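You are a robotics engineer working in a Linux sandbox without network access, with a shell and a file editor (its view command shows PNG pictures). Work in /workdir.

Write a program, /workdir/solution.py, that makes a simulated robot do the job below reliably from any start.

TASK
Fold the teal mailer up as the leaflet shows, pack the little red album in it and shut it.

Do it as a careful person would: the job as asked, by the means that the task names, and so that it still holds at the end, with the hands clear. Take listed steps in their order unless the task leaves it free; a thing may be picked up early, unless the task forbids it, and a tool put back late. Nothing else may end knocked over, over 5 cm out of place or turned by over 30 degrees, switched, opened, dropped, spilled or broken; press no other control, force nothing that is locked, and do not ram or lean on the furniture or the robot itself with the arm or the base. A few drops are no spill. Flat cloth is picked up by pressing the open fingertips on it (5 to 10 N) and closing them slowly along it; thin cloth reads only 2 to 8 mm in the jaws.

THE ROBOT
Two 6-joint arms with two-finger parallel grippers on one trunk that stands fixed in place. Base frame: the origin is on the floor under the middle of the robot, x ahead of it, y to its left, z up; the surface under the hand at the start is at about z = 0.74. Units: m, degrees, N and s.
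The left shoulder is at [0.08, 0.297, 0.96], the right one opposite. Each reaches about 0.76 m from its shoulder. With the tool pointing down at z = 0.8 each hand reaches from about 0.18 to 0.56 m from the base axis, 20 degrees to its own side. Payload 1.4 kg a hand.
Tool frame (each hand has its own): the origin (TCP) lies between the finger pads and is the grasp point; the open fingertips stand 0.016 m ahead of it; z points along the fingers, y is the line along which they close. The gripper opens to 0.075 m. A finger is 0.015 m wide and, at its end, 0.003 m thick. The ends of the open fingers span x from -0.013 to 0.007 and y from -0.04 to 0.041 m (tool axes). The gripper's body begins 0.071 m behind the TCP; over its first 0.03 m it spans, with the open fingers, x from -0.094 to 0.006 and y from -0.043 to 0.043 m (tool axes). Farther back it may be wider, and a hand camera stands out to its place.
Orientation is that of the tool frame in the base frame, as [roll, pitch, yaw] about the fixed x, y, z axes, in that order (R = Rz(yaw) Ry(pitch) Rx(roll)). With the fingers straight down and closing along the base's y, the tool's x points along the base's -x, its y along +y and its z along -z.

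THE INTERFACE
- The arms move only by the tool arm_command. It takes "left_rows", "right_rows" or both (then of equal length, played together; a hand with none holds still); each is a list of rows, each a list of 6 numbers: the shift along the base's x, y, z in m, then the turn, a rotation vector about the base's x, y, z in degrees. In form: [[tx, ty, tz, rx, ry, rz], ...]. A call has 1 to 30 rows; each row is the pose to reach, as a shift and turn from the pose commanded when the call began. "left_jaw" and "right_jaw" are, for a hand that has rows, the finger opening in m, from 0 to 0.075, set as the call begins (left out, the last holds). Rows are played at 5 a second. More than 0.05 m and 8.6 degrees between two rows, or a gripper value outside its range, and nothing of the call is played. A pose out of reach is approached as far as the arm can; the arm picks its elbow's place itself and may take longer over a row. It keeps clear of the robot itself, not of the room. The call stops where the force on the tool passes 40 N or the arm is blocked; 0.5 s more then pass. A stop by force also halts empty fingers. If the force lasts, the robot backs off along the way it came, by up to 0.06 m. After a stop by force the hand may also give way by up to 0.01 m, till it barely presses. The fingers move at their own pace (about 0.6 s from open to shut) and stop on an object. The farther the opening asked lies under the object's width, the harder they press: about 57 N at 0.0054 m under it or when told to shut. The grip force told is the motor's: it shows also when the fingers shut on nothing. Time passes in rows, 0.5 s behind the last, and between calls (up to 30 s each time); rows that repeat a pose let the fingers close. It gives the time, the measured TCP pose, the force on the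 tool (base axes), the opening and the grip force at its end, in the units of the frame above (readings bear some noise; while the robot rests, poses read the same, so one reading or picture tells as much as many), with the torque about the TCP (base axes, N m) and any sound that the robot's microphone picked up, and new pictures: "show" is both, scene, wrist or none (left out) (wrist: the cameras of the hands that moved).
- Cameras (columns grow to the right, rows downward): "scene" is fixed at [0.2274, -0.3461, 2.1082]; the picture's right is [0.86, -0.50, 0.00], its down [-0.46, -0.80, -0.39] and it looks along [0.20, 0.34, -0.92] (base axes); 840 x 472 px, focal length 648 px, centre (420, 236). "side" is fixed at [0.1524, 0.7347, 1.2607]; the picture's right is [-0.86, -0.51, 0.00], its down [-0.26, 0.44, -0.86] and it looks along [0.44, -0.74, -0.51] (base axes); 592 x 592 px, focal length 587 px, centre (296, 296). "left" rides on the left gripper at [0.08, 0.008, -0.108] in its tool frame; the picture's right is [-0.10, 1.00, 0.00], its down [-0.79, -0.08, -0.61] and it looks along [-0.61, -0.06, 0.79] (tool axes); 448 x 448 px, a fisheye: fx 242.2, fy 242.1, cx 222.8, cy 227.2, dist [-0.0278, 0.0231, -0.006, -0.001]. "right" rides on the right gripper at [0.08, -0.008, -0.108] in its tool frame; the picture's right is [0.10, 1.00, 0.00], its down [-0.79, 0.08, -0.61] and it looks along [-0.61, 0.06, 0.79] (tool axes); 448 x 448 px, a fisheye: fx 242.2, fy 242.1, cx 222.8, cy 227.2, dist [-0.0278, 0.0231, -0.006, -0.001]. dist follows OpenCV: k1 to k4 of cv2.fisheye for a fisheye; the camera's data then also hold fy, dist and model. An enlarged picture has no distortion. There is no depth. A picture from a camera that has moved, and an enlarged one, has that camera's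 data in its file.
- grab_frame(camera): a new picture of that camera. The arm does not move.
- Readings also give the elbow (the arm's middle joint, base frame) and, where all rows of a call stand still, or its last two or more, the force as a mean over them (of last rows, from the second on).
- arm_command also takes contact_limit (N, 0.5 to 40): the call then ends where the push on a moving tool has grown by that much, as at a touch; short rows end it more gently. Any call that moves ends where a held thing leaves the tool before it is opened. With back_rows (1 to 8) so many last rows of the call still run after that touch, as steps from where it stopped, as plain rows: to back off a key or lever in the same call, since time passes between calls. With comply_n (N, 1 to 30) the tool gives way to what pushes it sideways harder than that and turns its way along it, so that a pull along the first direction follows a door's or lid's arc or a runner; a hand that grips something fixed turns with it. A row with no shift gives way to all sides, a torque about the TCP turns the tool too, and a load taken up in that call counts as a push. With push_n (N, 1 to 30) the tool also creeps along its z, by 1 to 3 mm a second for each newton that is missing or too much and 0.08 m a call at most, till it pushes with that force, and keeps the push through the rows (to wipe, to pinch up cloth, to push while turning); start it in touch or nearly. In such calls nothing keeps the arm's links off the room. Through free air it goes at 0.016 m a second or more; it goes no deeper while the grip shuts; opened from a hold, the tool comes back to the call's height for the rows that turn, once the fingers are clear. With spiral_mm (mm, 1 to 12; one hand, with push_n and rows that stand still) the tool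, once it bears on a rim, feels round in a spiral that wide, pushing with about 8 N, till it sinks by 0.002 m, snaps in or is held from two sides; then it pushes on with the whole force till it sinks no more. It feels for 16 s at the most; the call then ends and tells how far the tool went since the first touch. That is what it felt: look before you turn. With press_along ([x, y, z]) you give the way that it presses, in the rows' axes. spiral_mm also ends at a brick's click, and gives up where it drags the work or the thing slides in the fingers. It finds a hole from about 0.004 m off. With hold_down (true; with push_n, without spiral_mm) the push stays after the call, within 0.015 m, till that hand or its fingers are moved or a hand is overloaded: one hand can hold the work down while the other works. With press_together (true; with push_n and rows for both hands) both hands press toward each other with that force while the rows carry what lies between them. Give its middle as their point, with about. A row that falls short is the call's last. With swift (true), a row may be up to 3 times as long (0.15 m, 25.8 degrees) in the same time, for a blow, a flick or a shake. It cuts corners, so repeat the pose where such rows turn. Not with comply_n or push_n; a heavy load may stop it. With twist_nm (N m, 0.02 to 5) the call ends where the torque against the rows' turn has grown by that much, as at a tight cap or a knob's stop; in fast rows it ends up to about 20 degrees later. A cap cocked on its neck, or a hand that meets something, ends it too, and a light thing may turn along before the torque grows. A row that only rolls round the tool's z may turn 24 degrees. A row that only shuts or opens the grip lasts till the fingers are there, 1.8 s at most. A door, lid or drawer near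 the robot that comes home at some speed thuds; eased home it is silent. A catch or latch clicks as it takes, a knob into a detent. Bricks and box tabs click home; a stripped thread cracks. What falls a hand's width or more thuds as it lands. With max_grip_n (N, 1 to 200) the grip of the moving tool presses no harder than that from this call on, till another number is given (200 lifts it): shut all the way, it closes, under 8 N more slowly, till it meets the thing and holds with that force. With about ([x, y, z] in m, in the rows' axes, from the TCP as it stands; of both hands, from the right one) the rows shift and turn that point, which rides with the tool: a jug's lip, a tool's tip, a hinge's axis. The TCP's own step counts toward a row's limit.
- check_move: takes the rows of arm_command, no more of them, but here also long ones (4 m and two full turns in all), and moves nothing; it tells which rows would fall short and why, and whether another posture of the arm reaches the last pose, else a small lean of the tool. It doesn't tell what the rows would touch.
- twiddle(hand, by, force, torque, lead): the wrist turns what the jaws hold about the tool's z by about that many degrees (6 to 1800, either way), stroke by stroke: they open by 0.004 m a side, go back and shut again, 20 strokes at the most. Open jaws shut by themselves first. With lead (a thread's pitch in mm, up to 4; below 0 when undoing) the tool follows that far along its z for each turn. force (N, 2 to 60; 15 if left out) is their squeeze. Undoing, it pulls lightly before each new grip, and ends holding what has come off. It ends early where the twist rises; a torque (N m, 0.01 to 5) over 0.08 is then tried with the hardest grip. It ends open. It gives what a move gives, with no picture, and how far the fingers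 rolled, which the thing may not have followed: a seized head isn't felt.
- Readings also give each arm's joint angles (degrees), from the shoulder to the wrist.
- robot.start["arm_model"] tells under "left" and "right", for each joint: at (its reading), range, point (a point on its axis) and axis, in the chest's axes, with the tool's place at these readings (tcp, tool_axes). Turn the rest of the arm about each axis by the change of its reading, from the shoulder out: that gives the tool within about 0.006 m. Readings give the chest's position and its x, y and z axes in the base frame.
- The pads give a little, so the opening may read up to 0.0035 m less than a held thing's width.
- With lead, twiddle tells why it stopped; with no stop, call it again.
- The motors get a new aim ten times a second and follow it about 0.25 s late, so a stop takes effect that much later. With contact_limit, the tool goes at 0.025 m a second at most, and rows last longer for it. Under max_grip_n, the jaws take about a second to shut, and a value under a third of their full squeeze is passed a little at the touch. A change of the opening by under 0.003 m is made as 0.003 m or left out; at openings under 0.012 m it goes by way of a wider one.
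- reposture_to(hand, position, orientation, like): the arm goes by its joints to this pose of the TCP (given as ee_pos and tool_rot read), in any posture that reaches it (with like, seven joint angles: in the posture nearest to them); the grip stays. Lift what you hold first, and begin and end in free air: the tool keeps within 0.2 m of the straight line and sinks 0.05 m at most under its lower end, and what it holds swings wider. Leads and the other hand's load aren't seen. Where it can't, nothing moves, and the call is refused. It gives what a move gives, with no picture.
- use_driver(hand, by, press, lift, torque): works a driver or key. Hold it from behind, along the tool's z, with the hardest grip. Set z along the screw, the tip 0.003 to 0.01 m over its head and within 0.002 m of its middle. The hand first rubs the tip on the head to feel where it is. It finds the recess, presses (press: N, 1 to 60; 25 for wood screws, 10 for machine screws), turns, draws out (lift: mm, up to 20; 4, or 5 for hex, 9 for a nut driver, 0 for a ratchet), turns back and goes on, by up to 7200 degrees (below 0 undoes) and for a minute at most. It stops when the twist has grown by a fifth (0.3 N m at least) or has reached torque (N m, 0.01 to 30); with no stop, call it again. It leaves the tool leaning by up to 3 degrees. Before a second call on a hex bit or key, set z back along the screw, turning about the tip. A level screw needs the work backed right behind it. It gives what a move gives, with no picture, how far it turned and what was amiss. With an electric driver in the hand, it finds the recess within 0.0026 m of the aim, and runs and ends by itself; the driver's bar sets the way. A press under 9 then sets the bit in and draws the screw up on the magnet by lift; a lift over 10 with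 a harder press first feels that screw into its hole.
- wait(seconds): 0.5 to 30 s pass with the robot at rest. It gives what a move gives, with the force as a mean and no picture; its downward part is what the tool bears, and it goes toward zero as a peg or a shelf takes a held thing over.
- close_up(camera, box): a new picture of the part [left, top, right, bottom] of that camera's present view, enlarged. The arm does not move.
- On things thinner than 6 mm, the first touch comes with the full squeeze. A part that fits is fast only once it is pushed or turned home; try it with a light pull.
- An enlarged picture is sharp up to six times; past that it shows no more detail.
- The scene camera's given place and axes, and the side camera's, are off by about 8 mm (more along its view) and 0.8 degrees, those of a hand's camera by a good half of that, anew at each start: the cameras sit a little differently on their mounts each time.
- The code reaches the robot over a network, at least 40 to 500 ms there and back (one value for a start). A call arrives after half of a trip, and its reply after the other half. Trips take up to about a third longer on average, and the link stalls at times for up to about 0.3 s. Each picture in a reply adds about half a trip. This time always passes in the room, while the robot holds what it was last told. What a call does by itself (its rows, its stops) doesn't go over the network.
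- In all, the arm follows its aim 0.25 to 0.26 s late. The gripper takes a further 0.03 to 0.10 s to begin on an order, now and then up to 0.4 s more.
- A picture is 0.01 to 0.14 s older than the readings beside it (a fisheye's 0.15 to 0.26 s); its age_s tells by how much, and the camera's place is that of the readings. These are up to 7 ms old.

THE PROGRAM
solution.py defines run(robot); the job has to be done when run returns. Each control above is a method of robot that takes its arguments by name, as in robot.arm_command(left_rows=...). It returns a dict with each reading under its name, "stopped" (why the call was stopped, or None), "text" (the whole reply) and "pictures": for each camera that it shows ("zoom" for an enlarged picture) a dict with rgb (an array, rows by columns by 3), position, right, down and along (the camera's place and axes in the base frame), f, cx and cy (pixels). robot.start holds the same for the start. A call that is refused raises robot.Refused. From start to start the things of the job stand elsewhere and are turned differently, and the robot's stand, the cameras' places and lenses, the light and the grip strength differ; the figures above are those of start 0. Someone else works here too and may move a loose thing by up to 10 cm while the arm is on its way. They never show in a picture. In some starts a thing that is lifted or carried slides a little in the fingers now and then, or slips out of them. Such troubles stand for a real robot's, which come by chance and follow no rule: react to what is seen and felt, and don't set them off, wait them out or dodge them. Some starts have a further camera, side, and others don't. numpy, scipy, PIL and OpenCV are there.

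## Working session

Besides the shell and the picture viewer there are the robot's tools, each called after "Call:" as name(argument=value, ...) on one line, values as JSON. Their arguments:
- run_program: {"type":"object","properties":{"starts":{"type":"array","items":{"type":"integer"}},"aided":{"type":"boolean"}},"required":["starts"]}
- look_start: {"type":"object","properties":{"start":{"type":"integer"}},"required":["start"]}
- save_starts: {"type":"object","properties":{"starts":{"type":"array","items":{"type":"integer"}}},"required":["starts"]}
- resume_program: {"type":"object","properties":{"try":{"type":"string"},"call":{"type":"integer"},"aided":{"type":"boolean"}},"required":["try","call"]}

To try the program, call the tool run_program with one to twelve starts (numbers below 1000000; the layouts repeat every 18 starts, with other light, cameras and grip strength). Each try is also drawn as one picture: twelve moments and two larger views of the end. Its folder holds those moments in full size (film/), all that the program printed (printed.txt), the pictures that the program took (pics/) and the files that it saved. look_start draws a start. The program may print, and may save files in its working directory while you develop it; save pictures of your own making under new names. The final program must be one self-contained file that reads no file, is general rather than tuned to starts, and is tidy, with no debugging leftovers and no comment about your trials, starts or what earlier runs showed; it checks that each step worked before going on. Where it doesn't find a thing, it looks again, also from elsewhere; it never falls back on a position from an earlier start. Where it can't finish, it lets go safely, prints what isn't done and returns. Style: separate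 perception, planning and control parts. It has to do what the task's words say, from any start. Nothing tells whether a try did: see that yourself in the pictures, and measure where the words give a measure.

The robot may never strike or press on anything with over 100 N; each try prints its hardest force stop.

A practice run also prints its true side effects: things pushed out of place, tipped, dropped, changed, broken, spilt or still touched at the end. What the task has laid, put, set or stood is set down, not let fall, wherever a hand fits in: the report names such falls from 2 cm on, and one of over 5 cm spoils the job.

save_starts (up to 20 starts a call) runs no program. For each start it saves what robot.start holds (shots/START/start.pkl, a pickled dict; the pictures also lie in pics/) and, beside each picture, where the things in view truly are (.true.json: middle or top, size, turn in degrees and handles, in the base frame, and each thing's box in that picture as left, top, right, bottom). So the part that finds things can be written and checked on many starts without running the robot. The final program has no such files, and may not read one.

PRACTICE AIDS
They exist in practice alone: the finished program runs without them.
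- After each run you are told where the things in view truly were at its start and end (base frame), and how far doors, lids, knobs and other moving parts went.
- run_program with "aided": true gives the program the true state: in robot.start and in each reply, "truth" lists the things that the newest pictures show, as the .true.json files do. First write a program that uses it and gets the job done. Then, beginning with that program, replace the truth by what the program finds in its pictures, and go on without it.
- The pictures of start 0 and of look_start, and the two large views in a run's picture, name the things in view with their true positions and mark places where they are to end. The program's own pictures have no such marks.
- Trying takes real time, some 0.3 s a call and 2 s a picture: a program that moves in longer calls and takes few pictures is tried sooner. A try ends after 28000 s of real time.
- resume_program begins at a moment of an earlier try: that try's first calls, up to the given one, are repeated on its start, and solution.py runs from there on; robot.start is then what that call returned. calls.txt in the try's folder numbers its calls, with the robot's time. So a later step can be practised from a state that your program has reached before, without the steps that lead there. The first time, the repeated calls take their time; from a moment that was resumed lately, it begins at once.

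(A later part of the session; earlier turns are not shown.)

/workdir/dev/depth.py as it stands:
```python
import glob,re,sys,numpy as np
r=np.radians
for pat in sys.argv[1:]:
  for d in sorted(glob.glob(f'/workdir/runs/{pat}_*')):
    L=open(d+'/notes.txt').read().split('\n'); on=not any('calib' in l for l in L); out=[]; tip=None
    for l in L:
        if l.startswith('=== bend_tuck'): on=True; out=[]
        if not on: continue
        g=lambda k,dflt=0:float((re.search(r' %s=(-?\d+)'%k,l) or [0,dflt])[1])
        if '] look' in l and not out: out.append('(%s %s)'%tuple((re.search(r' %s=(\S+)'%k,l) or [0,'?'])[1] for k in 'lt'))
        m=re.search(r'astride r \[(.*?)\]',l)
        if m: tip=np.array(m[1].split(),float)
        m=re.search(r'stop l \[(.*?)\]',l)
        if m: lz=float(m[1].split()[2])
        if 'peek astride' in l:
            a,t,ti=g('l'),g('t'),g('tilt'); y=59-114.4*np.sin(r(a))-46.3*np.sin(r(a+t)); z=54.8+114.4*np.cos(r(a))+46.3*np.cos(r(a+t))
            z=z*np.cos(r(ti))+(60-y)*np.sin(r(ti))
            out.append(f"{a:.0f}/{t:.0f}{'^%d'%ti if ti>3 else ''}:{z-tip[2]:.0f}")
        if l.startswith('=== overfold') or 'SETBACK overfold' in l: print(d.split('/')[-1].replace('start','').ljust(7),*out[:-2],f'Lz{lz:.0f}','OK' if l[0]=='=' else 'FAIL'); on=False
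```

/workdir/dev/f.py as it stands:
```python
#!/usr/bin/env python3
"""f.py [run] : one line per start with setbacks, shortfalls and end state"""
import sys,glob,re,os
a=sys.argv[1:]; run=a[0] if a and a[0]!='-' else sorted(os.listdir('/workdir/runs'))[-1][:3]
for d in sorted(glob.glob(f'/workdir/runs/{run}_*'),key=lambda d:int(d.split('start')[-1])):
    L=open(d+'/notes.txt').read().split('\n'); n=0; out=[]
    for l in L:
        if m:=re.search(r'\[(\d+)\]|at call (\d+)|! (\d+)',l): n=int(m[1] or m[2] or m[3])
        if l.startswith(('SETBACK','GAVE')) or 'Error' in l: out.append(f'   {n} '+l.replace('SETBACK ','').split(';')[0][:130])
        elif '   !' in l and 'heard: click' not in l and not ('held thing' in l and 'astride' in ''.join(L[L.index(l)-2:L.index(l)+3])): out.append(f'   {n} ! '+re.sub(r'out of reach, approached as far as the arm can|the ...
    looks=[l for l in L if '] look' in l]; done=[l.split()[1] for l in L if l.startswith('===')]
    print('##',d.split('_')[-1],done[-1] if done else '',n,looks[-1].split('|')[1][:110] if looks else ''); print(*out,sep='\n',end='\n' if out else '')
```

Call:
run_program(starts=[312,313,314,315,316,317,318,319,320], aided=true)

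```text
start 312: the program ran to its end; ended at 1359 s after 748 calls; force stops 1, the hardest at 40 N; side effects: none; picture: runs/132_start312/film.png
truly, at the start (base frame, m): teal mailer middle [0.409, 0.111, 0.741], turned -58.0 degrees; little red album middle [0.742, -0.103, 0.751], turned 19.0 degrees; teal mailer inside top [0.413, 0.113, 0.743], turned -58.0 degrees; teal mailer left outer wall middle [0.347, 0.213, 0.741], turned to -0.0 degrees (shut 90.0, open 0.0); teal mailer left wall top middle [0.331, 0.239, 0.741], turned to 0.0 degrees (shut 90.0, open 0.0); teal mailer left inner wall middle [0.316, 0.264, 0.741], turned to 0.0 degrees (shut 90.0, open 0.0); teal mailer left front ear middle [0.277, 0.166, 0.741], turned to -0.0 degrees (shut 90.0, open 0.0); teal mailer left back ear middle [0.421, 0.254, 0.741], turned to 0.0 degrees (shut 90.0, open 0.0); teal mailer front wall middle [0.337, 0.066, 0.741], turned to 0.0 degrees (shut 90.0, open 0.0); teal mailer back wall middle [0.482, 0.156, 0.741], turned to -0.0 degrees (shut 90.0, open 0.0); teal mailer left lid wing middle [0.502, 0.287, 0.741], turned to 0.0 degrees (shut 90.0, open 0.0); teal mailer lid middle [0.554, 0.199, 0.741], turned to -0.0 degrees (shut 90.0, open 0.0); teal mailer right outer wall middle [0.472, 0.009, 0.741], turned to -0.0 degrees (shut 90.0, open 0.0); teal mailer right front ear middle [0.398, -0.032, 0.741], turned to -0.0 degrees (shut 90.0, open 0.0); teal mailer right back ear middle [0.542, 0.056, 0.741], turned to 0.0 degrees (shut 90.0, open 0.0); teal mailer right wall top middle [0.488, -0.017, 0.741], turned to 0.0 degrees (shut 90.0, open 0.0)
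truly, at the end (base frame, m): teal mailer middle [0.418, 0.02, 0.741], turned -50.0 degrees; little red album middle [0.421, 0.013, 0.754], turned 40.0 degrees; teal mailer inside top [0.421, 0.023, 0.743], turned -50.0 degrees; teal mailer left wall top middle [0.36, 0.09, 0.794], turned to 92.0 degrees (shut 90.0, open 0.0); teal mailer left back ear middle [0.385, 0.11, 0.766], turned to 89.5 degrees (shut 90.0, open 0.0); teal mailer left outer wall middle [0.358, 0.092, 0.768], turned to 89.5 degrees (shut 90.0, open 0.0); teal mailer left inner wall middle [0.363, 0.087, 0.768], turned to 87.2 degrees (shut 90.0, open 0.0); teal mailer left lid wing middle [0.365, 0.084, 0.773], turned to 88.8 degrees (shut 90.0, open 0.0); teal mailer left front ear middle [0.335, 0.068, 0.767], turned to 89.5 degrees (shut 90.0, open 0.0); teal mailer right front ear middle [0.45, -0.07, 0.767], turned to 89.5 degrees (shut 90.0, open 0.0); teal mailer back wall middle [0.463, 0.058, 0.768], turned to 91.1 degrees (shut 90.0, open 0.0); teal mailer lid middle [0.418, 0.021, 0.792], turned to 91.2 degrees (shut 90.0, open 0.0); teal mailer front wall middle [0.372, -0.018, 0.768], turned to 89.4 degrees (shut 90.0, open 0.0); teal mailer tuck flap middle [0.375, -0.016, 0.767], turned to 88.3 degrees (shut 90.0, open 0.0); teal mailer right wall top middle [0.476, -0.049, 0.795], turned to 86.8 degrees (shut 90.0, open 0.0); teal mailer right outer wall middle [0.478, -0.052, 0.768], turned to 89.5 degrees (shut 90.0, open 0.0)
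truly, parts that move: teal mailer left outer wall turns from 90 (shut) to 0 (open) degrees: -0 at the start, -0.1 to 90.5 on the way, 89.5 at the end; teal mailer left wall top turns from 90 (shut) to 0 (open) degrees: 0 at the start, 0 to 97.3 on the way, 92 at the end; teal mailer left inner wall turns from 90 (shut) to 0 (open) degrees: 0 at the start, -0.5 to 110.5 on the way, 87.2 at the end; teal mailer left front ear turns from 90 (shut) to 0 (open) degrees: -0 at the start, -8.4 to 147.3 on the way, 89.5 at the end; teal mailer left back ear turns from 90 (shut) to 0 (open) degrees: 0 at the start, -10.6 to 154.9 on the way, 89.5 at the end; teal mailer front wall turns from 90 (shut) to 0 (open) degrees: 0 at the start, 0 to 138.6 on the way, 89.4 at the end; teal mailer back wall turns from 90 (shut) to 0 (open) degrees: -0 at the start, -0 to 92.5 on the way, 91.1 at the end; teal mailer left lid wing turns from 90 (shut) to 0 (open) degrees: 0 at the start, -3.3 to 96.3 on the way, 88.8 at the end

start 313: the program ran to its end; ended at 1084 s after 656 calls; force stops 1, the hardest at 40 N; side effects: none; picture: runs/132_start313/film.png
truly, at the start (base frame, m): teal mailer middle [0.348, 0.14, 0.741], turned -110.0 degrees; little red album middle [0.427, -0.145, 0.751], turned -20.0 degrees; teal mailer inside top [0.352, 0.139, 0.743], turned -110.0 degrees; teal mailer left wall top middle [0.4, 0.281, 0.741], turned to 0.0 degrees (shut 90.0, open 0.0); teal mailer left outer wall middle [0.39, 0.253, 0.741], turned to -0.0 degrees (shut 90.0, open 0.0); teal mailer left inner wall middle [0.41, 0.309, 0.741], turned to 0.0 degrees (shut 90.0, open 0.0); teal mailer left front ear middle [0.309, 0.278, 0.741], turned to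 -0.0 degrees (shut 90.0, open 0.0); teal mailer left back ear middle [0.467, 0.22, 0.741], turned to 0.0 degrees (shut 90.0, open 0.0); teal mailer front wall middle [0.268, 0.17, 0.741], turned to 0.0 degrees (shut 90.0, open 0.0); teal mailer back wall middle [0.429, 0.111, 0.741], turned to -0.0 degrees (shut 90.0, open 0.0); teal mailer left lid wing middle [0.544, 0.177, 0.741], turned to 0.0 degrees (shut 90.0, open 0.0); teal mailer lid middle [0.508, 0.082, 0.741], turned to -0.0 degrees (shut 90.0, open 0.0); teal mailer right outer wall middle [0.307, 0.028, 0.741], turned to -0.0 degrees (shut 90.0, open 0.0); teal mailer right front ear middle [0.23, 0.06, 0.741], turned to -0.0 degrees (shut 90.0, open 0.0); teal mailer right back ear middle [0.388, 0.003, 0.741], turned to 0.0 degrees (shut 90.0, open 0.0); teal mailer right wall top middle [0.297, 0.0, 0.741], turned to 0.0 degrees (shut 90.0, open 0.0)
truly, at the end (base frame, m): teal mailer middle [0.419, 0.013, 0.741], turned -52.0 degrees; little red album middle [0.426, 0.011, 0.754], turned 38.0 degrees; teal mailer inside top [0.422, 0.015, 0.743], turned -52.0 degrees; teal mailer left wall top middle [0.363, 0.084, 0.795], turned to 85.3 degrees (shut 90.0, open 0.0); teal mailer left back ear middle [0.389, 0.104, 0.766], turned to 89.5 degrees (shut 90.0, open 0.0); teal mailer left outer wall middle [0.361, 0.086, 0.768], turned to 89.5 degrees (shut 90.0, open 0.0); teal mailer left inner wall middle [0.366, 0.081, 0.769], turned to 93.9 degrees (shut 90.0, open 0.0); teal mailer left lid wing middle [0.368, 0.078, 0.773], turned to 88.8 degrees (shut 90.0, open 0.0); teal mailer left front ear middle [0.337, 0.063, 0.767], turned to 89.5 degrees (shut 90.0, open 0.0); teal mailer right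 front ear middle [0.449, -0.079, 0.767], turned to 89.5 degrees (shut 90.0, open 0.0); teal mailer front wall middle [0.373, -0.024, 0.768], turned to 89.6 degrees (shut 90.0, open 0.0); teal mailer tuck flap middle [0.375, -0.022, 0.767], turned to 88.0 degrees (shut 90.0, open 0.0); teal mailer right wall top middle [0.475, -0.058, 0.795], turned to 87.9 degrees (shut 90.0, open 0.0); teal mailer back wall middle [0.465, 0.049, 0.768], turned to 90.9 degrees (shut 90.0, open 0.0); teal mailer lid middle [0.42, 0.013, 0.792], turned to 91.5 degrees (shut 90.0, open 0.0); teal mailer right outer wall middle [0.477, -0.061, 0.768], turned to 89.5 degrees (shut 90.0, open 0.0)
truly, parts that move: teal mailer left wall top turns from 90 (shut) to 0 (open) degrees: 0 at the start, 0 to 99 on the way, 85.3 at the end; teal mailer left outer wall turns from 90 (shut) to 0 (open) degrees: -0 at the start, -0 to 90.5 on the way, 89.5 at the end; teal mailer left inner wall turns from 90 (shut) to 0 (open) degrees: 0 at the start, -1.2 to 111.4 on the way, 93.9 at the end; teal mailer left front ear turns from 90 (shut) to 0 (open) degrees: -0 at the start, -11.7 to 138.9 on the way, 89.5 at the end; teal mailer left back ear turns from 90 (shut) to 0 (open) degrees: 0 at the start, -10.5 to 155.9 on the way, 89.5 at the end; teal mailer front wall turns from 90 (shut) to 0 (open) degrees: 0 at the start, 0 to 140.2 on the way, 89.6 at the end; teal mailer back wall turns from 90 (shut) to 0 (open) degrees: -0 at the start, -0 to 92.3 on the way, 90.9 at the end; teal mailer left lid wing turns from 90 (shut) to 0 (open) degrees: 0 at the start, -2.6 to 96.7 on the way, 88.8 at the end

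start 314: the program ran to its end; ended at 1148 s after 741 calls; force stops 0; side effects: none; picture: runs/132_start314/film.png
truly, at the start (base frame, m): teal mailer middle [0.469, 0.113, 0.741], turned -73.0 degrees; little red album middle [0.653, -0.064, 0.751], turned -2.0 degrees; teal mailer inside top [0.473, 0.114, 0.743], turned -73.0 degrees; teal mailer right front ear middle [0.422, -0.022, 0.741], turned to -0.0 degrees (shut 90.0, open 0.0); teal mailer left front ear middle [0.355, 0.2, 0.741], turned to -0.0 degrees (shut 90.0, open 0.0); teal mailer left wall top middle [0.426, 0.257, 0.741], turned to 0.0 degrees (shut 90.0, open 0.0); teal mailer left outer wall middle [0.434, 0.228, 0.741], turned to -0.0 degrees (shut 90.0, open 0.0); teal mailer left inner wall middle [0.417, 0.285, 0.741], turned to 0.0 degrees (shut 90.0, open 0.0); teal mailer front wall middle [0.388, 0.088, 0.741], turned to 0.0 degrees (shut 90.0, open 0.0); teal mailer right wall top middle [0.512, -0.03, 0.741], turned to 0.0 degrees (shut 90.0, open 0.0); teal mailer right inner wall middle [0.521, -0.058, 0.741], turned to 0.0 degrees (shut 90.0, open 0.0); teal mailer right outer wall middle [0.504, -0.002, 0.741], turned to -0.0 degrees (shut 90.0, open 0.0); teal mailer left back ear middle [0.516, 0.248, 0.741], turned to 0.0 degrees (shut 90.0, open 0.0); teal mailer back wall middle [0.551, 0.138, 0.741], turned to -0.0 degrees (shut 90.0, open 0.0); teal mailer right back ear middle [0.583, 0.027, 0.741], turned to 0.0 degrees (shut 90.0, open 0.0); teal mailer left lid wing middle [0.604, 0.26, 0.741], turned to 0.0 degrees (shut 90.0, open 0.0)
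truly, at the end (base frame, m): teal mailer middle [0.408, 0.007, 0.741], turned -54.0 degrees; little red album middle [0.415, 0.005, 0.754], turned 35.0 degrees; teal mailer inside top [0.411, 0.01, 0.743], turned -54.0 degrees; teal mailer left lid wing middle [0.363, 0.078, 0.824], turned to 86.2 degrees (shut 90.0, open 0.0); teal mailer left wall top middle [0.355, 0.081, 0.795], turned to 81.2 degrees (shut 90.0, open 0.0); teal mailer left back ear middle [0.382, 0.1, 0.767], turned to 89.5 degrees (shut 90.0, open 0.0); teal mailer left outer wall middle [0.353, 0.083, 0.768], turned to 89.5 degrees (shut 90.0, open 0.0); teal mailer left inner wall middle [0.357, 0.078, 0.77], turned to 98.0 degrees (shut 90.0, open 0.0); teal mailer left front ear middle [0.328, 0.061, 0.767], turned to 89.5 degrees (shut 90.0, open 0.0); teal mailer right front ear middle [0.434, -0.085, 0.767], turned to 89.5 degrees (shut 90.0, open 0.0); teal mailer tuck flap middle [0.373, -0.017, 0.882], turned to 37.1 degrees (shut 90.0, open 0.0); teal mailer right lid wing middle [0.46, -0.058, 0.824], turned to 85.8 degrees (shut 90.0, open 0.0); teal mailer right wall top middle [0.46, -0.066, 0.794], turned to 92.3 degrees (shut 90.0, open 0.0); teal mailer front wall middle [0.36, -0.027, 0.768], turned to 90.5 degrees (shut 90.0, open 0.0); teal mailer right outer wall middle [0.462, -0.069, 0.768], turned to 89.4 degrees (shut 90.0, open 0.0); teal mailer right inner wall middle [0.458, -0.063, 0.768], turned to 87.0 degrees (shut 90.0, open 0.0)
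truly, parts that move: teal mailer right front ear turns from 90 (shut) to 0 (open) degrees: -0 at the start, -13.5 to 134.1 on the way, 89.5 at the end; teal mailer left front ear turns from 90 (shut) to 0 (open) degrees: -0 at the start, -13.5 to 142.3 on the way, 89.5 at the end; teal mailer left wall top turns from 90 (shut) to 0 (open) degrees: 0 at the start, 0 to 90.4 on the way, 81.2 at the end; teal mailer left outer wall turns from 90 (shut) to 0 (open) degrees: -0 at the start, -0.1 to 90.5 on the way, 89.5 at the end; teal mailer left inner wall turns from 90 (shut) to 0 (open) degrees: 0 at the start, -0.8 to 112.2 on the way, 98 at the end; teal mailer front wall turns from 90 (shut) to 0 (open) degrees: 0 at the start, 0 to 141.1 on the way, 90.5 at the end; teal mailer right wall top turns from 90 (shut) to 0 (open) degrees: 0 at the start, 0 to 99.2 on the way, 92.3 at the end; teal mailer right inner wall turns from 90 (shut) to 0 (open) degrees: 0 at the start, 0 to 110.8 on the way, 87 at the end

start 315: the program ran to its end; ended at 986 s after 714 calls; force stops 0; side effects: none; picture: runs/132_start315/film.png
truly, at the start (base frame, m): teal mailer middle [0.33, 0.177, 0.741], turned -89.0 degrees; little red album middle [0.377, -0.146, 0.751], turned 106.0 degrees; teal mailer inside top [0.334, 0.177, 0.743], turned -89.0 degrees; teal mailer right inner wall middle [0.334, -0.003, 0.741], turned to 0.0 degrees (shut 90.0, open 0.0); teal mailer right front ear middle [0.249, 0.059, 0.741], turned to -0.0 degrees (shut 90.0, open 0.0); teal mailer right wall top middle [0.333, 0.027, 0.741], turned to 0.0 degrees (shut 90.0, open 0.0); teal mailer right outer wall middle [0.333, 0.057, 0.741], turned to -0.0 degrees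 (shut 90.0, open 0.0); teal mailer left outer wall middle [0.328, 0.297, 0.741], turned to -0.0 degrees (shut 90.0, open 0.0); teal mailer left front ear middle [0.244, 0.291, 0.741], turned to -0.0 degrees (shut 90.0, open 0.0); teal mailer right back ear middle [0.417, 0.063, 0.741], turned to 0.0 degrees (shut 90.0, open 0.0); teal mailer left wall top middle [0.327, 0.326, 0.741], turned to 0.0 degrees (shut 90.0, open 0.0); teal mailer front wall middle [0.245, 0.175, 0.741], turned to 0.0 degrees (shut 90.0, open 0.0); teal mailer left inner wall middle [0.326, 0.356, 0.741], turned to 0.0 degrees (shut 90.0, open 0.0); teal mailer left back ear middle [0.412, 0.294, 0.741], turned to 0.0 degrees (shut 90.0, open 0.0); teal mailer back wall middle [0.416, 0.178, 0.741], turned to -0.0 degrees (shut 90.0, open 0.0); teal mailer right lid wing middle [0.503, 0.079, 0.741], turned to 0.0 degrees (shut 90.0, open 0.0)
truly, at the end (base frame, m): teal mailer middle [0.402, 0.006, 0.741], turned -36.0 degrees; little red album middle [0.409, -0.001, 0.754], turned -127.0 degrees; teal mailer inside top [0.404, 0.009, 0.743], turned -36.0 degrees; teal mailer left back ear middle [0.348, 0.085, 0.766], turned to 89.5 degrees (shut 90.0, open 0.0); teal mailer left wall top middle [0.329, 0.059, 0.795], turned to 84.9 degrees (shut 90.0, open 0.0); teal mailer left outer wall middle [0.326, 0.061, 0.768], turned to 89.5 degrees (shut 90.0, open 0.0); teal mailer left inner wall middle [0.332, 0.057, 0.769], turned to 94.3 degrees (shut 90.0, open 0.0); teal mailer left lid wing middle [0.335, 0.054, 0.773], turned to 88.8 degrees (shut 90.0, open 0.0); teal mailer front wall middle [0.367, -0.042, 0.768], turned to 89.4 degrees (shut 90.0, open 0.0); teal mailer tuck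 flap middle [0.369, -0.04, 0.767], turned to 88.3 degrees (shut 90.0, open 0.0); teal mailer left front ear middle [0.309, 0.032, 0.767], turned to 89.5 degrees (shut 90.0, open 0.0); teal mailer right front ear middle [0.455, -0.074, 0.767], turned to 89.5 degrees (shut 90.0, open 0.0); teal mailer back wall middle [0.436, 0.053, 0.768], turned to 91.1 degrees (shut 90.0, open 0.0); teal mailer right wall top middle [0.475, -0.047, 0.794], turned to 93.1 degrees (shut 90.0, open 0.0); teal mailer right lid wing middle [0.468, -0.043, 0.773], turned to 88.8 degrees (shut 90.0, open 0.0); teal mailer right outer wall middle [0.478, -0.049, 0.768], turned to 89.5 degrees (shut 90.0, open 0.0)
truly, parts that move: teal mailer right inner wall turns from 90 (shut) to 0 (open) degrees: 0 at the start, 0 to 106.5 on the way, 86.1 at the end; teal mailer right front ear turns from 90 (shut) to 0 (open) degrees: -0 at the start, -12.4 to 135.9 on the way, 89.5 at the end; teal mailer right wall top turns from 90 (shut) to 0 (open) degrees: 0 at the start, -0.2 to 99.6 on the way, 93.1 at the end; teal mailer right outer wall turns from 90 (shut) to 0 (open) degrees: -0 at the start, -0.9 to 90.5 on the way, 89.5 at the end; teal mailer left outer wall turns from 90 (shut) to 0 (open) degrees: -0 at the start, -0.1 to 90.5 on the way, 89.5 at the end; teal mailer left front ear turns from 90 (shut) to 0 (open) degrees: -0 at the start, -12.4 to 146 on the way, 89.5 at the end; teal mailer right back ear turns from 90 (shut) to 0 (open) degrees: 0 at the start, -1.1 to 140.5 on the way, 89.5 at the end; teal mailer left wall top turns from 90 (shut) to 0 (open) degrees: 0 at the start, 0 to 94.6 on the way, 84.9 at the end

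start 316: the program ran to its end; ended at 1004 s after 686 calls; force stops 0; side effects: none; picture: runs/132_start316/film.png
truly, at the start (base frame, m): teal mailer middle [0.318, 0.116, 0.741], turned -26.0 degrees; little red album middle [0.571, -0.074, 0.751], turned 17.0 degrees; teal mailer inside top [0.32, 0.12, 0.743], turned -26.0 degrees; teal mailer back wall middle [0.356, 0.193, 0.741], turned to -0.0 degrees (shut 90.0, open 0.0); teal mailer left back ear middle [0.252, 0.243, 0.741], turned to 0.0 degrees (shut 90.0, open 0.0); teal mailer lid middle [0.394, 0.268, 0.741], turned to -0.0 degrees (shut 90.0, open 0.0); teal mailer left lid wing middle [0.304, 0.314, 0.741], turned to 0.0 degrees (shut 90.0, open 0.0); teal mailer left outer wall middle [0.211, 0.17, 0.741], turned to -0.0 degrees (shut 90.0, open 0.0); teal mailer left wall top middle [0.184, 0.183, 0.741], turned to 0.0 degrees (shut 90.0, open 0.0); teal mailer tuck flap middle [0.429, 0.34, 0.741], turned to -0.0 degrees (shut 90.0, open 0.0); teal mailer right lid wing middle [0.485, 0.224, 0.741], turned to 0.0 degrees (shut 90.0, open 0.0); teal mailer right back ear middle [0.459, 0.14, 0.741], turned to 0.0 degrees (shut 90.0, open 0.0); teal mailer left inner wall middle [0.158, 0.196, 0.741], turned to 0.0 degrees (shut 90.0, open 0.0); teal mailer front wall middle [0.28, 0.04, 0.741], turned to 0.0 degrees (shut 90.0, open 0.0); teal mailer right outer wall middle [0.426, 0.063, 0.741], turned to -0.0 degrees (shut 90.0, open 0.0); teal mailer left front ear middle [0.177, 0.092, 0.741], turned to -0.0 degrees (shut 90.0, open 0.0)
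truly, at the end (base frame, m): teal mailer middle [0.422, 0.018, 0.741], turned -50.0 degrees; little red album middle [0.43, 0.013, 0.754], turned 40.0 degrees; teal mailer inside top [0.425, 0.02, 0.743], turned -50.0 degrees; teal mailer left wall top middle [0.365, 0.087, 0.795], turned to 80.4 degrees (shut 90.0, open 0.0); teal mailer left back ear middle [0.39, 0.108, 0.766], turned to 89.5 degrees (shut 90.0, open 0.0); teal mailer left outer wall middle [0.362, 0.09, 0.768], turned to 89.5 degrees (shut 90.0, open 0.0); teal mailer left inner wall middle [0.367, 0.084, 0.77], turned to 98.7 degrees (shut 90.0, open 0.0); teal mailer left lid wing middle [0.37, 0.081, 0.773], turned to 88.8 degrees (shut 90.0, open 0.0); teal mailer left front ear middle [0.339, 0.066, 0.767], turned to 89.5 degrees (shut 90.0, open 0.0); teal mailer right front ear middle [0.455, -0.073, 0.767], turned to 89.5 degrees (shut 90.0, open 0.0); teal mailer back wall middle [0.467, 0.055, 0.768], turned to 90.9 degrees (shut 90.0, open 0.0); teal mailer front wall middle [0.377, -0.02, 0.768], turned to 89.6 degrees (shut 90.0, open 0.0); teal mailer tuck flap middle [0.379, -0.018, 0.767], turned to 88.0 degrees (shut 90.0, open 0.0); teal mailer lid middle [0.423, 0.018, 0.792], turned to 91.4 degrees (shut 90.0, open 0.0); teal mailer right wall top middle [0.48, -0.051, 0.794], turned to 91.9 degrees (shut 90.0, open 0.0); mailer leaflet middle [0.692, 0.454, 0.873], turned -45.0 degrees
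truly, parts that move: teal mailer back wall turns from 90 (shut) to 0 (open) degrees: -0 at the start, -0 to 92.3 on the way, 90.9 at the end; teal mailer left back ear turns from 90 (shut) to 0 (open) degrees: 0 at the start, -9.6 to 154.1 on the way, 89.5 at the end; teal mailer lid turns from 90 (shut) to 0 (open) degrees: -0 at the start, -0.1 to 91.4 on the way, 91.4 at the end; teal mailer left lid wing turns from 90 (shut) to 0 (open) degrees: 0 at the start, -2.9 to 95.4 on the way, 88.8 at the end; teal mailer left outer wall turns from 90 (shut) to 0 (open) degrees: -0 at the start, -0 to 90.5 on the way, 89.5 at the end; teal mailer left wall top turns from 90 (shut) to 0 (open) degrees: 0 at the start, -0.3 to 91.6 on the way, 80.4 at the end; teal mailer tuck flap turns from 90 (shut) to 0 (open) degrees: -0 at the start, -16 to 135.1 on the way, 88 at the end; teal mailer right lid wing turns from 90 (shut) to 0 (open) degrees: 0 at the start, -0.4 to 96.4 on the way, 88.8 at the end

start 317: the program ran to its end; ended at 1122 s after 711 calls; force stops 0; side effects: none; picture: runs/132_start317/film.png
truly, at the start (base frame, m): teal mailer middle [0.435, 0.196, 0.741], turned -66.0 degrees; little red album middle [0.438, -0.213, 0.751], turned -110.0 degrees; teal mailer inside top [0.439, 0.197, 0.743], turned -66.0 degrees; teal mailer front wall middle [0.358, 0.161, 0.741], turned to 0.0 degrees (shut 90.0, open 0.0); teal mailer left front ear middle [0.311, 0.266, 0.741], turned to -0.0 degrees (shut 90.0, open 0.0); teal mailer left outer wall middle [0.386, 0.305, 0.741], turned to -0.0 degrees (shut 90.0, open 0.0); teal mailer left wall top middle [0.374, 0.332, 0.741], turned to 0.0 degrees (shut 90.0, open 0.0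); teal mailer left inner wall middle [0.361, 0.359, 0.741], turned to 0.0 degrees (shut 90.0, open 0.0); teal mailer left back ear middle [0.464, 0.336, 0.741], turned to 0.0 degrees (shut 90.0, open 0.0); teal mailer back wall middle [0.513, 0.231, 0.741], turned to -0.0 degrees (shut 90.0, open 0.0); teal mailer right front ear middle [0.407, 0.055, 0.741], turned to -0.0 degrees (shut 90.0, open 0.0); teal mailer right outer wall middle [0.485, 0.086, 0.741], turned to -0.0 degrees (shut 90.0, open 0.0); teal mailer right wall top middle [0.497, 0.059, 0.741], turned to 0.0 degrees (shut 90.0, open 0.0); teal mailer right back ear middle [0.56, 0.125, 0.741], turned to 0.0 degrees (shut 90.0, open 0.0); teal mailer left lid wing middle [0.549, 0.359, 0.741], turned to 0.0 degrees (shut 90.0, open 0.0); teal mailer lid middle [0.59, 0.266, 0.741], turned to -0.0 degrees (shut 90.0, open 0.0)
truly, at the end (base frame, m): teal mailer middle [0.42, 0.01, 0.741], turned -45.0 degrees; little red album middle [0.426, 0.005, 0.754], turned 44.0 degrees; teal mailer inside top [0.422, 0.013, 0.743], turned -45.0 degrees; teal mailer left back ear middle [0.379, 0.097, 0.766], turned to 89.5 degrees (shut 90.0, open 0.0); teal mailer left wall top middle [0.356, 0.074, 0.795], turned to 78.6 degrees (shut 90.0, open 0.0); teal mailer left outer wall middle [0.354, 0.076, 0.768], turned to 89.6 degrees (shut 90.0, open 0.0); teal mailer left inner wall middle [0.359, 0.071, 0.77], turned to 100.4 degrees (shut 90.0, open 0.0); teal mailer left lid wing middle [0.362, 0.069, 0.773], turned to 88.8 degrees (shut 90.0, open 0.0); teal mailer left front ear middle [0.333, 0.051, 0.767], turned to 89.5 degrees (shut 90.0, open 0.0); teal mailer right front ear middle [0.46, -0.077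, 0.767], turned to 89.5 degrees (shut 90.0, open 0.0); teal mailer front wall middle [0.378, -0.032, 0.768], turned to 89.6 degrees (shut 90.0, open 0.0); teal mailer tuck flap middle [0.38, -0.029, 0.767], turned to 88.0 degrees (shut 90.0, open 0.0); teal mailer back wall middle [0.461, 0.051, 0.768], turned to 90.8 degrees (shut 90.0, open 0.0); teal mailer right wall top middle [0.483, -0.054, 0.795], turned to 88.9 degrees (shut 90.0, open 0.0); teal mailer right outer wall middle [0.486, -0.056, 0.768], turned to 89.5 degrees (shut 90.0, open 0.0); teal mailer right lid wing middle [0.478, -0.048, 0.773], turned to 88.8 degrees (shut 90.0, open 0.0)
truly, parts that move: teal mailer front wall turns from 90 (shut) to 0 (open) degrees: 0 at the start, 0 to 140.2 on the way, 89.6 at the end; teal mailer left front ear turns from 90 (shut) to 0 (open) degrees: -0 at the start, -11.6 to 147 on the way, 89.5 at the end; teal mailer left outer wall turns from 90 (shut) to 0 (open) degrees: -0 at the start, -0.1 to 90.5 on the way, 89.6 at the end; teal mailer left wall top turns from 90 (shut) to 0 (open) degrees: 0 at the start, 0 to 89.1 on the way, 78.6 at the end; teal mailer left inner wall turns from 90 (shut) to 0 (open) degrees: 0 at the start, -1.8 to 109.4 on the way, 100.4 at the end; teal mailer left back ear turns from 90 (shut) to 0 (open) degrees: 0 at the start, -9.6 to 158.7 on the way, 89.5 at the end; teal mailer back wall turns from 90 (shut) to 0 (open) degrees: -0 at the start, -0 to 92.3 on the way, 90.8 at the end; teal mailer right front ear turns from 90 (shut) to 0 (open) degrees: -0 at the start, -11.6 to 139.7 on the way, 89.5 at the end

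start 318: the program ran to its end; ended at 1195 s after 630 calls; force stops 0; side effects: none; picture: runs/132_start318/film.png
truly, at the start (base frame, m): teal mailer middle [0.403, -0.002, 0.741], turned -78.0 degrees; little red album middle [0.63, -0.173, 0.751], turned -137.0 degrees; teal mailer inside top [0.407, -0.001, 0.743], turned -78.0 degrees; teal mailer left front ear middle [0.298, 0.094, 0.741], turned to -0.0 degrees (shut 90.0, open 0.0); teal mailer left outer wall middle [0.379, 0.115, 0.741], turned to -0.0 degrees (shut 90.0, open 0.0); teal mailer left wall top middle [0.373, 0.145, 0.741], turned to 0.0 degrees (shut 90.0, open 0.0); teal mailer front wall middle [0.32, -0.019, 0.741], turned to 0.0 degrees (shut 90.0, open 0.0); teal mailer right front ear middle [0.344, -0.133, 0.741], turned to -0.0 degrees (shut 90.0, open 0.0); teal mailer left inner wall middle [0.367, 0.173, 0.741], turned to 0.0 degrees (shut 90.0, open 0.0); teal mailer right inner wall middle [0.439, -0.178, 0.741], turned to 0.0 degrees (shut 90.0, open 0.0); teal mailer right wall top middle [0.434, -0.149, 0.741], turned to 0.0 degrees (shut 90.0, open 0.0); teal mailer left back ear middle [0.463, 0.128, 0.741], turned to 0.0 degrees (shut 90.0, open 0.0); teal mailer right outer wall middle [0.428, -0.12, 0.741], turned to -0.0 degrees (shut 90.0, open 0.0); teal mailer back wall middle [0.487, 0.015, 0.741], turned to -0.0 degrees (shut 90.0, open 0.0); teal mailer right back ear middle [0.509, -0.099, 0.741], turned to 0.0 degrees (shut 90.0, open 0.0); teal mailer left lid wing middle [0.55, 0.131, 0.741], turned to 0.0 degrees (shut 90.0, open 0.0)
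truly, at the end (base frame, m): teal mailer middle [0.423, 0.017, 0.741], turned -49.0 degrees; little red album middle [0.425, 0.012, 0.754], turned 40.0 degrees; teal mailer inside top [0.426, 0.02, 0.743], turned -49.0 degrees; teal mailer left wall top middle [0.364, 0.085, 0.795], turned to 85.0 degrees (shut 90.0, open 0.0); teal mailer left back ear middle [0.389, 0.107, 0.766], turned to 89.5 degrees (shut 90.0, open 0.0); teal mailer left outer wall middle [0.362, 0.088, 0.768], turned to 89.5 degrees (shut 90.0, open 0.0); teal mailer left inner wall middle [0.366, 0.083, 0.769], turned to 94.2 degrees (shut 90.0, open 0.0); teal mailer left lid wing middle [0.369, 0.079, 0.773], turned to 88.8 degrees (shut 90.0, open 0.0); teal mailer left front ear middle [0.339, 0.064, 0.767], turned to 89.5 degrees (shut 90.0, open 0.0); teal mailer right front ear middle [0.456, -0.073, 0.767], turned to 89.5 degrees (shut 90.0, open 0.0); teal mailer front wall middle [0.378, -0.022, 0.768], turned to 89.6 degrees (shut 90.0, open 0.0); teal mailer tuck flap middle [0.38, -0.02, 0.767], turned to 88.1 degrees (shut 90.0, open 0.0); teal mailer back wall middle [0.467, 0.055, 0.768], turned to 90.9 degrees (shut 90.0, open 0.0); teal mailer right wall top middle [0.482, -0.051, 0.795], turned to 86.1 degrees (shut 90.0, open 0.0); teal mailer lid middle [0.423, 0.018, 0.792], turned to 91.4 degrees (shut 90.0, open 0.0); teal mailer right outer wall middle [0.484, -0.054, 0.768], turned to 89.5 degrees (shut 90.0, open 0.0)
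truly, parts that move: teal mailer left front ear turns from 90 (shut) to 0 (open) degrees: -0 at the start, -11.4 to 143.2 on the way, 89.5 at the end; teal mailer left outer wall turns from 90 (shut) to 0 (open) degrees: -0 at the start, -0.1 to 90.5 on the way, 89.5 at the end; teal mailer left wall top turns from 90 (shut) to 0 (open) degrees: 0 at the start, 0 to 98.7 on the way, 85 at the end; teal mailer front wall turns from 90 (shut) to 0 (open) degrees: 0 at the start, 0 to 140.1 on the way, 89.6 at the end; teal mailer right front ear turns from 90 (shut) to 0 (open) degrees: -0 at the start, -11.4 to 136.5 on the way, 89.5 at the end; teal mailer left inner wall turns from 90 (shut) to 0 (open) degrees: 0 at the start, -2 to 110.8 on the way, 94.2 at the end; teal mailer right inner wall turns from 90 (shut) to 0 (open) degrees: 0 at the start, 0 to 107 on the way, 93.1 at the end; teal mailer right wall top turns from 90 (shut) to 0 (open) degrees: 0 at the start, 0 to 99.6 on the way, 86.1 at the end

start 319: the program ran to its end; ended at 1045 s after 634 calls; force stops 0; side effects: none; picture: runs/132_start319/film.png
truly, at the start (base frame, m): teal mailer middle [0.361, 0.214, 0.741], turned -78.0 degrees; little red album middle [0.497, -0.177, 0.751], turned -78.0 degrees; teal mailer inside top [0.365, 0.214, 0.743], turned -78.0 degrees; teal mailer front wall middle [0.278, 0.196, 0.741], turned to 0.0 degrees (shut 90.0, open 0.0); teal mailer left front ear middle [0.254, 0.309, 0.741], turned to -0.0 degrees (shut 90.0, open 0.0); teal mailer left outer wall middle [0.336, 0.331, 0.741], turned to -0.0 degrees (shut 90.0, open 0.0); teal mailer left wall top middle [0.33, 0.36, 0.741], turned to 0.0 degrees (shut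 90.0, open 0.0); teal mailer left inner wall middle [0.323, 0.389, 0.741], turned to 0.0 degrees (shut 90.0, open 0.0); teal mailer left back ear middle [0.419, 0.345, 0.741], turned to 0.0 degrees (shut 90.0, open 0.0); teal mailer back wall middle [0.445, 0.232, 0.741], turned to -0.0 degrees (shut 90.0, open 0.0); teal mailer right front ear middle [0.303, 0.083, 0.741], turned to -0.0 degrees (shut 90.0, open 0.0); teal mailer right outer wall middle [0.386, 0.096, 0.741], turned to -0.0 degrees (shut 90.0, open 0.0); teal mailer right wall top middle [0.393, 0.067, 0.741], turned to 0.0 degrees (shut 90.0, open 0.0); teal mailer right back ear middle [0.468, 0.118, 0.741], turned to 0.0 degrees (shut 90.0, open 0.0); teal mailer left lid wing middle [0.507, 0.349, 0.741], turned to 0.0 degrees (shut 90.0, open 0.0); teal mailer lid middle [0.527, 0.249, 0.741], turned to -0.0 degrees (shut 90.0, open 0.0)
truly, at the end (base frame, m): teal mailer middle [0.43, 0.032, 0.741], turned -49.0 degrees; little red album middle [0.437, 0.028, 0.754], turned 40.0 degrees; teal mailer inside top [0.433, 0.035, 0.743], turned -49.0 degrees; teal mailer left wall top middle [0.37, 0.1, 0.795], turned to 82.0 degrees (shut 90.0, open 0.0); teal mailer left back ear middle [0.395, 0.122, 0.766], turned to 89.5 degrees (shut 90.0, open 0.0); teal mailer left outer wall middle [0.368, 0.103, 0.768], turned to 89.5 degrees (shut 90.0, open 0.0); teal mailer left inner wall middle [0.373, 0.097, 0.769], turned to 97.1 degrees (shut 90.0, open 0.0); teal mailer left lid wing middle [0.375, 0.094, 0.773], turned to 88.8 degrees (shut 90.0, open 0.0); teal mailer left front ear middle [0.345, 0.078, 0.767], turned to 89.5 degrees (shut 90.0, open 0.0); teal mailer back wall middle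 [0.474, 0.071, 0.768], turned to 90.9 degrees (shut 90.0, open 0.0); teal mailer lid middle [0.43, 0.033, 0.792], turned to 91.5 degrees (shut 90.0, open 0.0); teal mailer right front ear middle [0.464, -0.057, 0.767], turned to 89.5 degrees (shut 90.0, open 0.0); teal mailer front wall middle [0.385, -0.007, 0.768], turned to 89.6 degrees (shut 90.0, open 0.0); teal mailer tuck flap middle [0.387, -0.005, 0.767], turned to 88.0 degrees (shut 90.0, open 0.0); teal mailer right wall top middle [0.489, -0.035, 0.795], turned to 87.1 degrees (shut 90.0, open 0.0)
truly, parts that move: teal mailer front wall turns from 90 (shut) to 0 (open) degrees: 0 at the start, 0 to 139.7 on the way, 89.6 at the end; teal mailer left front ear turns from 90 (shut) to 0 (open) degrees: -0 at the start, -10.6 to 142.2 on the way, 89.5 at the end; teal mailer left outer wall turns from 90 (shut) to 0 (open) degrees: -0 at the start, -0 to 90.5 on the way, 89.5 at the end; teal mailer left wall top turns from 90 (shut) to 0 (open) degrees: 0 at the start, 0 to 98.9 on the way, 82 at the end; teal mailer left inner wall turns from 90 (shut) to 0 (open) degrees: 0 at the start, -2.1 to 111.5 on the way, 97.1 at the end; teal mailer left back ear turns from 90 (shut) to 0 (open) degrees: 0 at the start, -9.1 to 154 on the way, 89.5 at the end; teal mailer back wall turns from 90 (shut) to 0 (open) degrees: -0 at the start, -0 to 92.3 on the way, 90.9 at the end; teal mailer right front ear turns from 90 (shut) to 0 (open) degrees: -0 at the start, -10.6 to 135.5 on the way, 89.5 at the end

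start 320: the program ran to its end; ended at 1080 s after 624 calls; force stops 0; side effects: none; picture: runs/132_start320/film.png
truly, at the start (base frame, m): teal mailer middle [0.43, 0.047, 0.741], turned -79.0 degrees; little red album middle [0.632, -0.148, 0.751], turned -163.0 degrees; teal mailer inside top [0.434, 0.048, 0.743], turned -79.0 degrees; teal mailer left front ear middle [0.326, 0.145, 0.741], turned to -0.0 degrees (shut 90.0, open 0.0); teal mailer front wall middle [0.347, 0.031, 0.741], turned to 0.0 degrees (shut 90.0, open 0.0); teal mailer left outer wall middle [0.408, 0.165, 0.741], turned to -0.0 degrees (shut 90.0, open 0.0); teal mailer left wall top middle [0.402, 0.194, 0.741], turned to 0.0 degrees (shut 90.0, open 0.0); teal mailer left inner wall middle [0.397, 0.223, 0.741], turned to 0.0 degrees (shut 90.0, open 0.0); teal mailer left back ear middle [0.491, 0.177, 0.741], turned to 0.0 degrees (shut 90.0, open 0.0); teal mailer right front ear middle [0.369, -0.083, 0.741], turned to -0.0 degrees (shut 90.0, open 0.0); teal mailer back wall middle [0.515, 0.063, 0.741], turned to -0.0 degrees (shut 90.0, open 0.0); teal mailer right outer wall middle [0.453, -0.071, 0.741], turned to -0.0 degrees (shut 90.0, open 0.0); teal mailer right wall top middle [0.458, -0.1, 0.741], turned to 0.0 degrees (shut 90.0, open 0.0); teal mailer right back ear middle [0.535, -0.051, 0.741], turned to 0.0 degrees (shut 90.0, open 0.0); teal mailer left lid wing middle [0.579, 0.178, 0.741], turned to 0.0 degrees (shut 90.0, open 0.0); teal mailer right inner wall middle [0.464, -0.129, 0.741], turned to 0.0 degrees (shut 90.0, open 0.0)
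truly, at the end (base frame, m): teal mailer middle [0.407, 0.022, 0.741], turned -49.0 degrees; little red album middle [0.411, 0.017, 0.754], turned -139.0 degrees; teal mailer inside top [0.41, 0.024, 0.743], turned -49.0 degrees; teal mailer left wall top middle [0.349, 0.09, 0.795], turned to 90.5 degrees (shut 90.0, open 0.0); teal mailer left back ear middle [0.373, 0.111, 0.766], turned to 89.5 degrees (shut 90.0, open 0.0); teal mailer left outer wall middle [0.346, 0.093, 0.768], turned to 89.5 degrees (shut 90.0, open 0.0); teal mailer left inner wall middle [0.351, 0.087, 0.768], turned to 88.7 degrees (shut 90.0, open 0.0); teal mailer left lid wing middle [0.354, 0.084, 0.773], turned to 88.8 degrees (shut 90.0, open 0.0); teal mailer left front ear middle [0.323, 0.068, 0.767], turned to 89.5 degrees (shut 90.0, open 0.0); teal mailer right front ear middle [0.441, -0.068, 0.767], turned to 89.5 degrees (shut 90.0, open 0.0); teal mailer front wall middle [0.363, -0.017, 0.768], turned to 89.6 degrees (shut 90.0, open 0.0); teal mailer tuck flap middle [0.365, -0.015, 0.767], turned to 88.1 degrees (shut 90.0, open 0.0); teal mailer back wall middle [0.452, 0.06, 0.768], turned to 90.9 degrees (shut 90.0, open 0.0); teal mailer right wall top middle [0.466, -0.047, 0.795], turned to 87.9 degrees (shut 90.0, open 0.0); teal mailer lid middle [0.408, 0.022, 0.792], turned to 91.4 degrees (shut 90.0, open 0.0); teal mailer right outer wall middle [0.468, -0.049, 0.768], turned to 89.5 degrees (shut 90.0, open 0.0)
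truly, parts that move: teal mailer left front ear turns from 90 (shut) to 0 (open) degrees: -0 at the start, -12.1 to 146.6 on the way, 89.5 at the end; teal mailer front wall turns from 90 (shut) to 0 (open) degrees: 0 at the start, 0 to 140.4 on the way, 89.6 at the end; teal mailer left outer wall turns from 90 (shut) to 0 (open) degrees: -0 at the start, -0.1 to 90.5 on the way, 89.5 at the end; teal mailer left wall top turns from 90 (shut) to 0 (open) degrees: 0 at the start, 0 to 97.9 on the way, 90.5 at the end; teal mailer left inner wall turns from 90 (shut) to 0 (open) degrees: 0 at the start, -0.7 to 111.3 on the way, 88.7 at the end; teal mailer left back ear turns from 90 (shut) to 0 (open) degrees: 0 at the start, -10.5 to 154.1 on the way, 89.5 at the end; teal mailer right front ear turns from 90 (shut) to 0 (open) degrees: -0 at the start, -12.1 to 138.8 on the way, 89.5 at the end; teal mailer back wall turns from 90 (shut) to 0 (open) degrees: -0 at the start, -0 to 141 on the way, 90.9 at the end
```

```bash
cd /workdir && python dev/f.py 132 | cut -c1-220; python dev/depth.py 132 | cut -c1-200
```

```text
## start312 press_lid 748  dxy=[0 1] dyaw=0 tilt=0 f=89 b=91 lw=89 l=91(-3) rt=87(+3) t=88
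   90 ! stopped in row 4 (left hand): the force on the tool passed its limit at 40 N 
   90 lay_out stopped in row 4 (left hand): the force on the tool passed its limit at 40 N (the readings are from after the stop)
   479 pack_album the album could not be slid
   535 pack_album the album could not be slid
## start313 press_lid 656  dxy=[0 0] dyaw=0 tilt=0 lt=85(+5) li=94(-4) f=90 b=91 lw=89(-5) l=92(-4) t=88(-5)
   414 ! stopped in row 5 (right hand): the force on the tool passed its limit at 40 N 
   414 pack_album stopped in row 5 (right hand): the force on the tool passed its limit at 40 N (the readings are from after the stop)
## start314 lower_tuck_edge 735  dxy=[1 1] dyaw=-0 tilt=0 lt=81(+9) li=98(-8) f=90 ri=87(+3) b=90 lw=86 l=43 rw=86 t=37
   560 overfold_tuck the finger lost the tuck flap's edge
   605 overfold_tuck the finger lost the tuck flap's edge
   646 overfold_tuck the finger lost the tuck flap's edge
   670 overfold_tuck the finger lost the tuck flap's edge
   735 overfold_tuck the tuck flap did not stay folded
   735 GAVE UP the tuck flap did not stay folded at call 735
## start315 press_lid 714  dxy=[-1  1] dyaw=-0 tilt=0 rt=93(-3) lt=85(+5) f=89 li=94(-4) b=91 rw=89 lw=89(-5) t=88
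   542 overfold_tuck the finger lost the tuck flap's edge
   589 overfold_tuck the tuck flap did not stay folded
## start316 press_lid 686  dxy=[1 2] dyaw=0 tilt=0 b=91 l=91(-3) lw=89 lt=80(+10) t=88 li=99(-9) f=90
## start317 press_lid 711  dxy=[-3  1] dyaw=-1 tilt=0 f=90 lt=79(+11) li=100(-10) b=91 lw=89(-4) rw=89 t=88(+12)
   656 press_lid the lid did not stay shut
## start318 press_lid 630  dxy=[0 3] dyaw=0 tilt=0 lt=85(+5) f=90 li=94(-4) rt=86(+4) b=91 lw=89(-3) l=91 t=88(-6)
## start319 press_lid 634  dxy=[-1  2] dyaw=-0 tilt=0 f=90 lt=82(+8) li=97(-7) b=91 lw=89 l=92 t=88
## start320 press_lid 624  dxy=[1 2] dyaw=-1 tilt=0 f=90 b=91 lw=89(-3) l=91 t=88(+3)
132_312 (73 27(+4)) 69/42:16 68/56:13 62/79:12 57/98:14 51/117:19 47/135:23 47/135:22 Lz52 OK
132_313 (74 26(+3)) 71/40:10 70/53:8 65/67:10 57/95:9 52/102:18 48/116:18 38/125:28 38/124:29 Lz56 OK
132_314 Lz48 FAIL
132_315 Lz43 FAIL
132_316 (74 27) 70/43:14 70/57:12 64/82^4:13 57/104:13 54/120:14 51/135:18 51/135:18 Lz47 OK
132_317 (73 35(+5)) 65/60:12 64/72:13 63/80:10 57/104:12 52/121:16 48/136:21 48/136:21 Lz48 OK
132_318 (74 38) 66/64:11 63/76:9 57/104:11 54/119:11 49/135:18 49/135:18 Lz48 OK
132_319 (74 30) 72/49^4:8 71/64^5:8 67/78^5:9 61/96:11 55/115:11 51/135:15 51/135:15 Lz47 OK
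132_320 (72 39) 59/68:20 59/77:17 54/97:18 49/114:21 42/131:26 42/130:26 Lz51 OK
```

```bash
cd /workdir && cat > dev/o.sh <<'E'
#!/bin/bash
# o.sh RUN: short view of the shutting steps (env F: from which step)
for d in /workdir/runs/$1*; do echo $d; awk "/=== ${F:-}/{f=1} f" $d/notes.txt | sed -E 's/ (f|b)=(8[6-9]|9[0-9])(\([-+][0-9]+\))?//g; s/ (lw|rw)=8[5-9](\([-+][0-9]+\))?//g; s/ (lt|li|rt|ri)=[0-9]+(\([-+][0-9]+\))?//g; s/\] look \[[^]]*\] -?[0-9]+/] look/; s/ dxy=\[[^]]*\] dyaw=-?[0-9]+//; s/ w=[0-9.]+//; s/ +/ /g; s/peek [a-z]+://; s/\[[0-9]+\] //' | awk '/^ (astride|flap|wedge|open|press) r/{r=$0; sub(/ F=.*/,"",r); next} /^ stop l/{l=$0; sub(/ e=.*/,"",l); next} /^ want/{next} {print r l $0; r="";l=""}' | cut -c1-${W:-130} | head -${N:-60}; done
E
F=lower_lid N=44 dev/o.sh 132_start314;  F=lower_lid N=26 dev/o.sh 132_start315
```

```text
/workdir/runs/132_start314
=== lower_lid done at call 531
 look z0 p0 r-0 n548 b3 | tilt=0 l=55 t=-7(-3)
 wedge r [ 1 -81 25] e=[ 1 -5 -2] stop l [-1 59 44]  tilt=3 l=85 t=62
 look z0 p0 r0 n556 b1 | tilt=0 l=76 t=35
=== bend_tuck done at call 550
 look z1 p0 r-0 n574 b0 | tilt=0 l=74 t=35
 lean 21
 astride r [ -3 -66 68] e=[-3 19 11] stop l [-1 60 48]  l=57 t=38
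SETBACK overfold_tuck the finger lost the tuck flap's edge
 look z0 p1 r0 n460 b5 | tilt=0 l=46 t=35
=== recover done at call 572
 look z0 p0 r0 n456 b6 | tilt=0 l=46 t=35
 press r [ 0 -32 86] e=[ 0 -1 2]  l=70 t=35
 look z0 p0 r0 n465 b5 | tilt=0 l=70 t=35
=== lower_tuck_edge done at call 588
 look z1 p0 r-0 n584 b1 | tilt=0 l=70 t=35
 lean 20
 astride r [ -3 -67 72] e=[-3 16 10] stop l [ 0 62 47]  l=57 t=39
SETBACK overfold_tuck the finger lost the tuck flap's edge
 look z0 p1 r0 n452 b6 | tilt=0 l=47 t=35
=== recover done at call 617
 look z0 p1 r0 n446 b6 | tilt=0 l=47 t=35
 press r [ 2 -32 85] e=[ 2 -1 1]  l=71 t=35
 look z0 p1 r0 n518 b5 | tilt=0 l=71 t=35
=== lower_tuck_edge done at call 632
 look z1 p1 r0 n618 b1 | tilt=0 l=71 t=35
 lean 16
 astride r [ -4 -69 75] e=[-5 15 7] stop l [-6 58 38]  l=74 t=47
SETBACK overfold_tuck the finger lost the tuck flap's edge
 look z0 p1 r0 n453 b9 | tilt=0 t=35(-7)
=== recover done at call 657
 look z1 p0 r0 n614 b1 | tilt=0 l=78 t=35
 lean 24
 astride r [ -8 -53 69] e=[-8 30 17] stop l [-3 58 46]  l=53 t=35
SETBACK overfold_tuck the finger lost the tuck flap's edge
 look z0 p0 r0 n500 b7 | tilt=0 t=35
=== recover done at call 682
 look z0 p1 r0 n477 b8 | tilt=0 l=47 t=35
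 press r [ 1 -30 84] e=[1 0 0]  l=71 t=35
 look z0 p0 r0 n485 b7 | tilt=0 l=71 t=35
=== lower_tuck_edge done at call 697
 look z1 p1 r0 n619 b0 | tilt=0 l=71 t=35
 lean 18
 astride r [ -6 -71 69] e=[-6 14 4] stop l [ 0 60 44]  l=58 t=50
/workdir/runs/132_start315
=== lower_lid done at call 512
 look z0 p-1 r-0 n381 b5 | tilt=0 l=51 t=-3(-9)
 wedge r [ 3 -81 27] e=[ 2 -5 2] stop l [ 0 61 46]  tilt=2 l=86 t=58
 look z0 p0 r0 n412 b5 | tilt=0 l=78 t=28(+6)
=== bend_tuck done at call 530
 look z1 p1 r-0 n382 b3 | tilt=0 l=74(-3) t=28(+5)
 lean 17
 astride r [ -1 -63 78] e=[-2 22 12] stop l [-3 59 43]  l=75 t=29
SETBACK overfold_tuck the finger lost the tuck flap's edge
 look z-0 p-1 r-0 n445 b1 | tilt=0 l=78(+4) t=28(-3)
=== recover done at call 554
 look z0 p1 r-1 n355 b3 | tilt=0 l=78 t=28
 lean 22
 astride r [ 4 -65 66] e=[ 3 21 11] stop l [ 0 63 47]  l=59 t=28
 astride r [ 3 -46 63] e=[2 6 6] stop l [ 1 63 49]  tilt=2 l=49 t=34
 look z4 p-2 r-1 n320 b3 | tilt=2 l=49(-3) t=34(+9)
 astride r [ 2 -28 71] e=[1 5 9] stop l [ 0 65 51]  rw=84 l=38 t=52
 look z1 p-0 r-1 n344 b4 | tilt=0 rw=84 l=38(-3) t=52(+11)
 astride r [ 2 -68 91] e=[1 0 0] stop l [ 1 63 51]  l=44 t=28
 look z1 p1 r-0 n482 b3 | tilt=0 l=44(-4) t=28(+9)
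SETBACK overfold_tuck the tuck flap did not stay folded
 look z0 p1 r1 n446 b2 | tilt=0 l=44 t=28
=== recover done at call 600
 look z-0 p-0 r-0 n408 b2 | tilt=0 l=44 t=28
 press r [ -1 -34 82] e=[-1 -1 1]  l=73 t=28
 look z-0 p-1 r0 n465 b1 | tilt=0 l=73(+3) t=28
```

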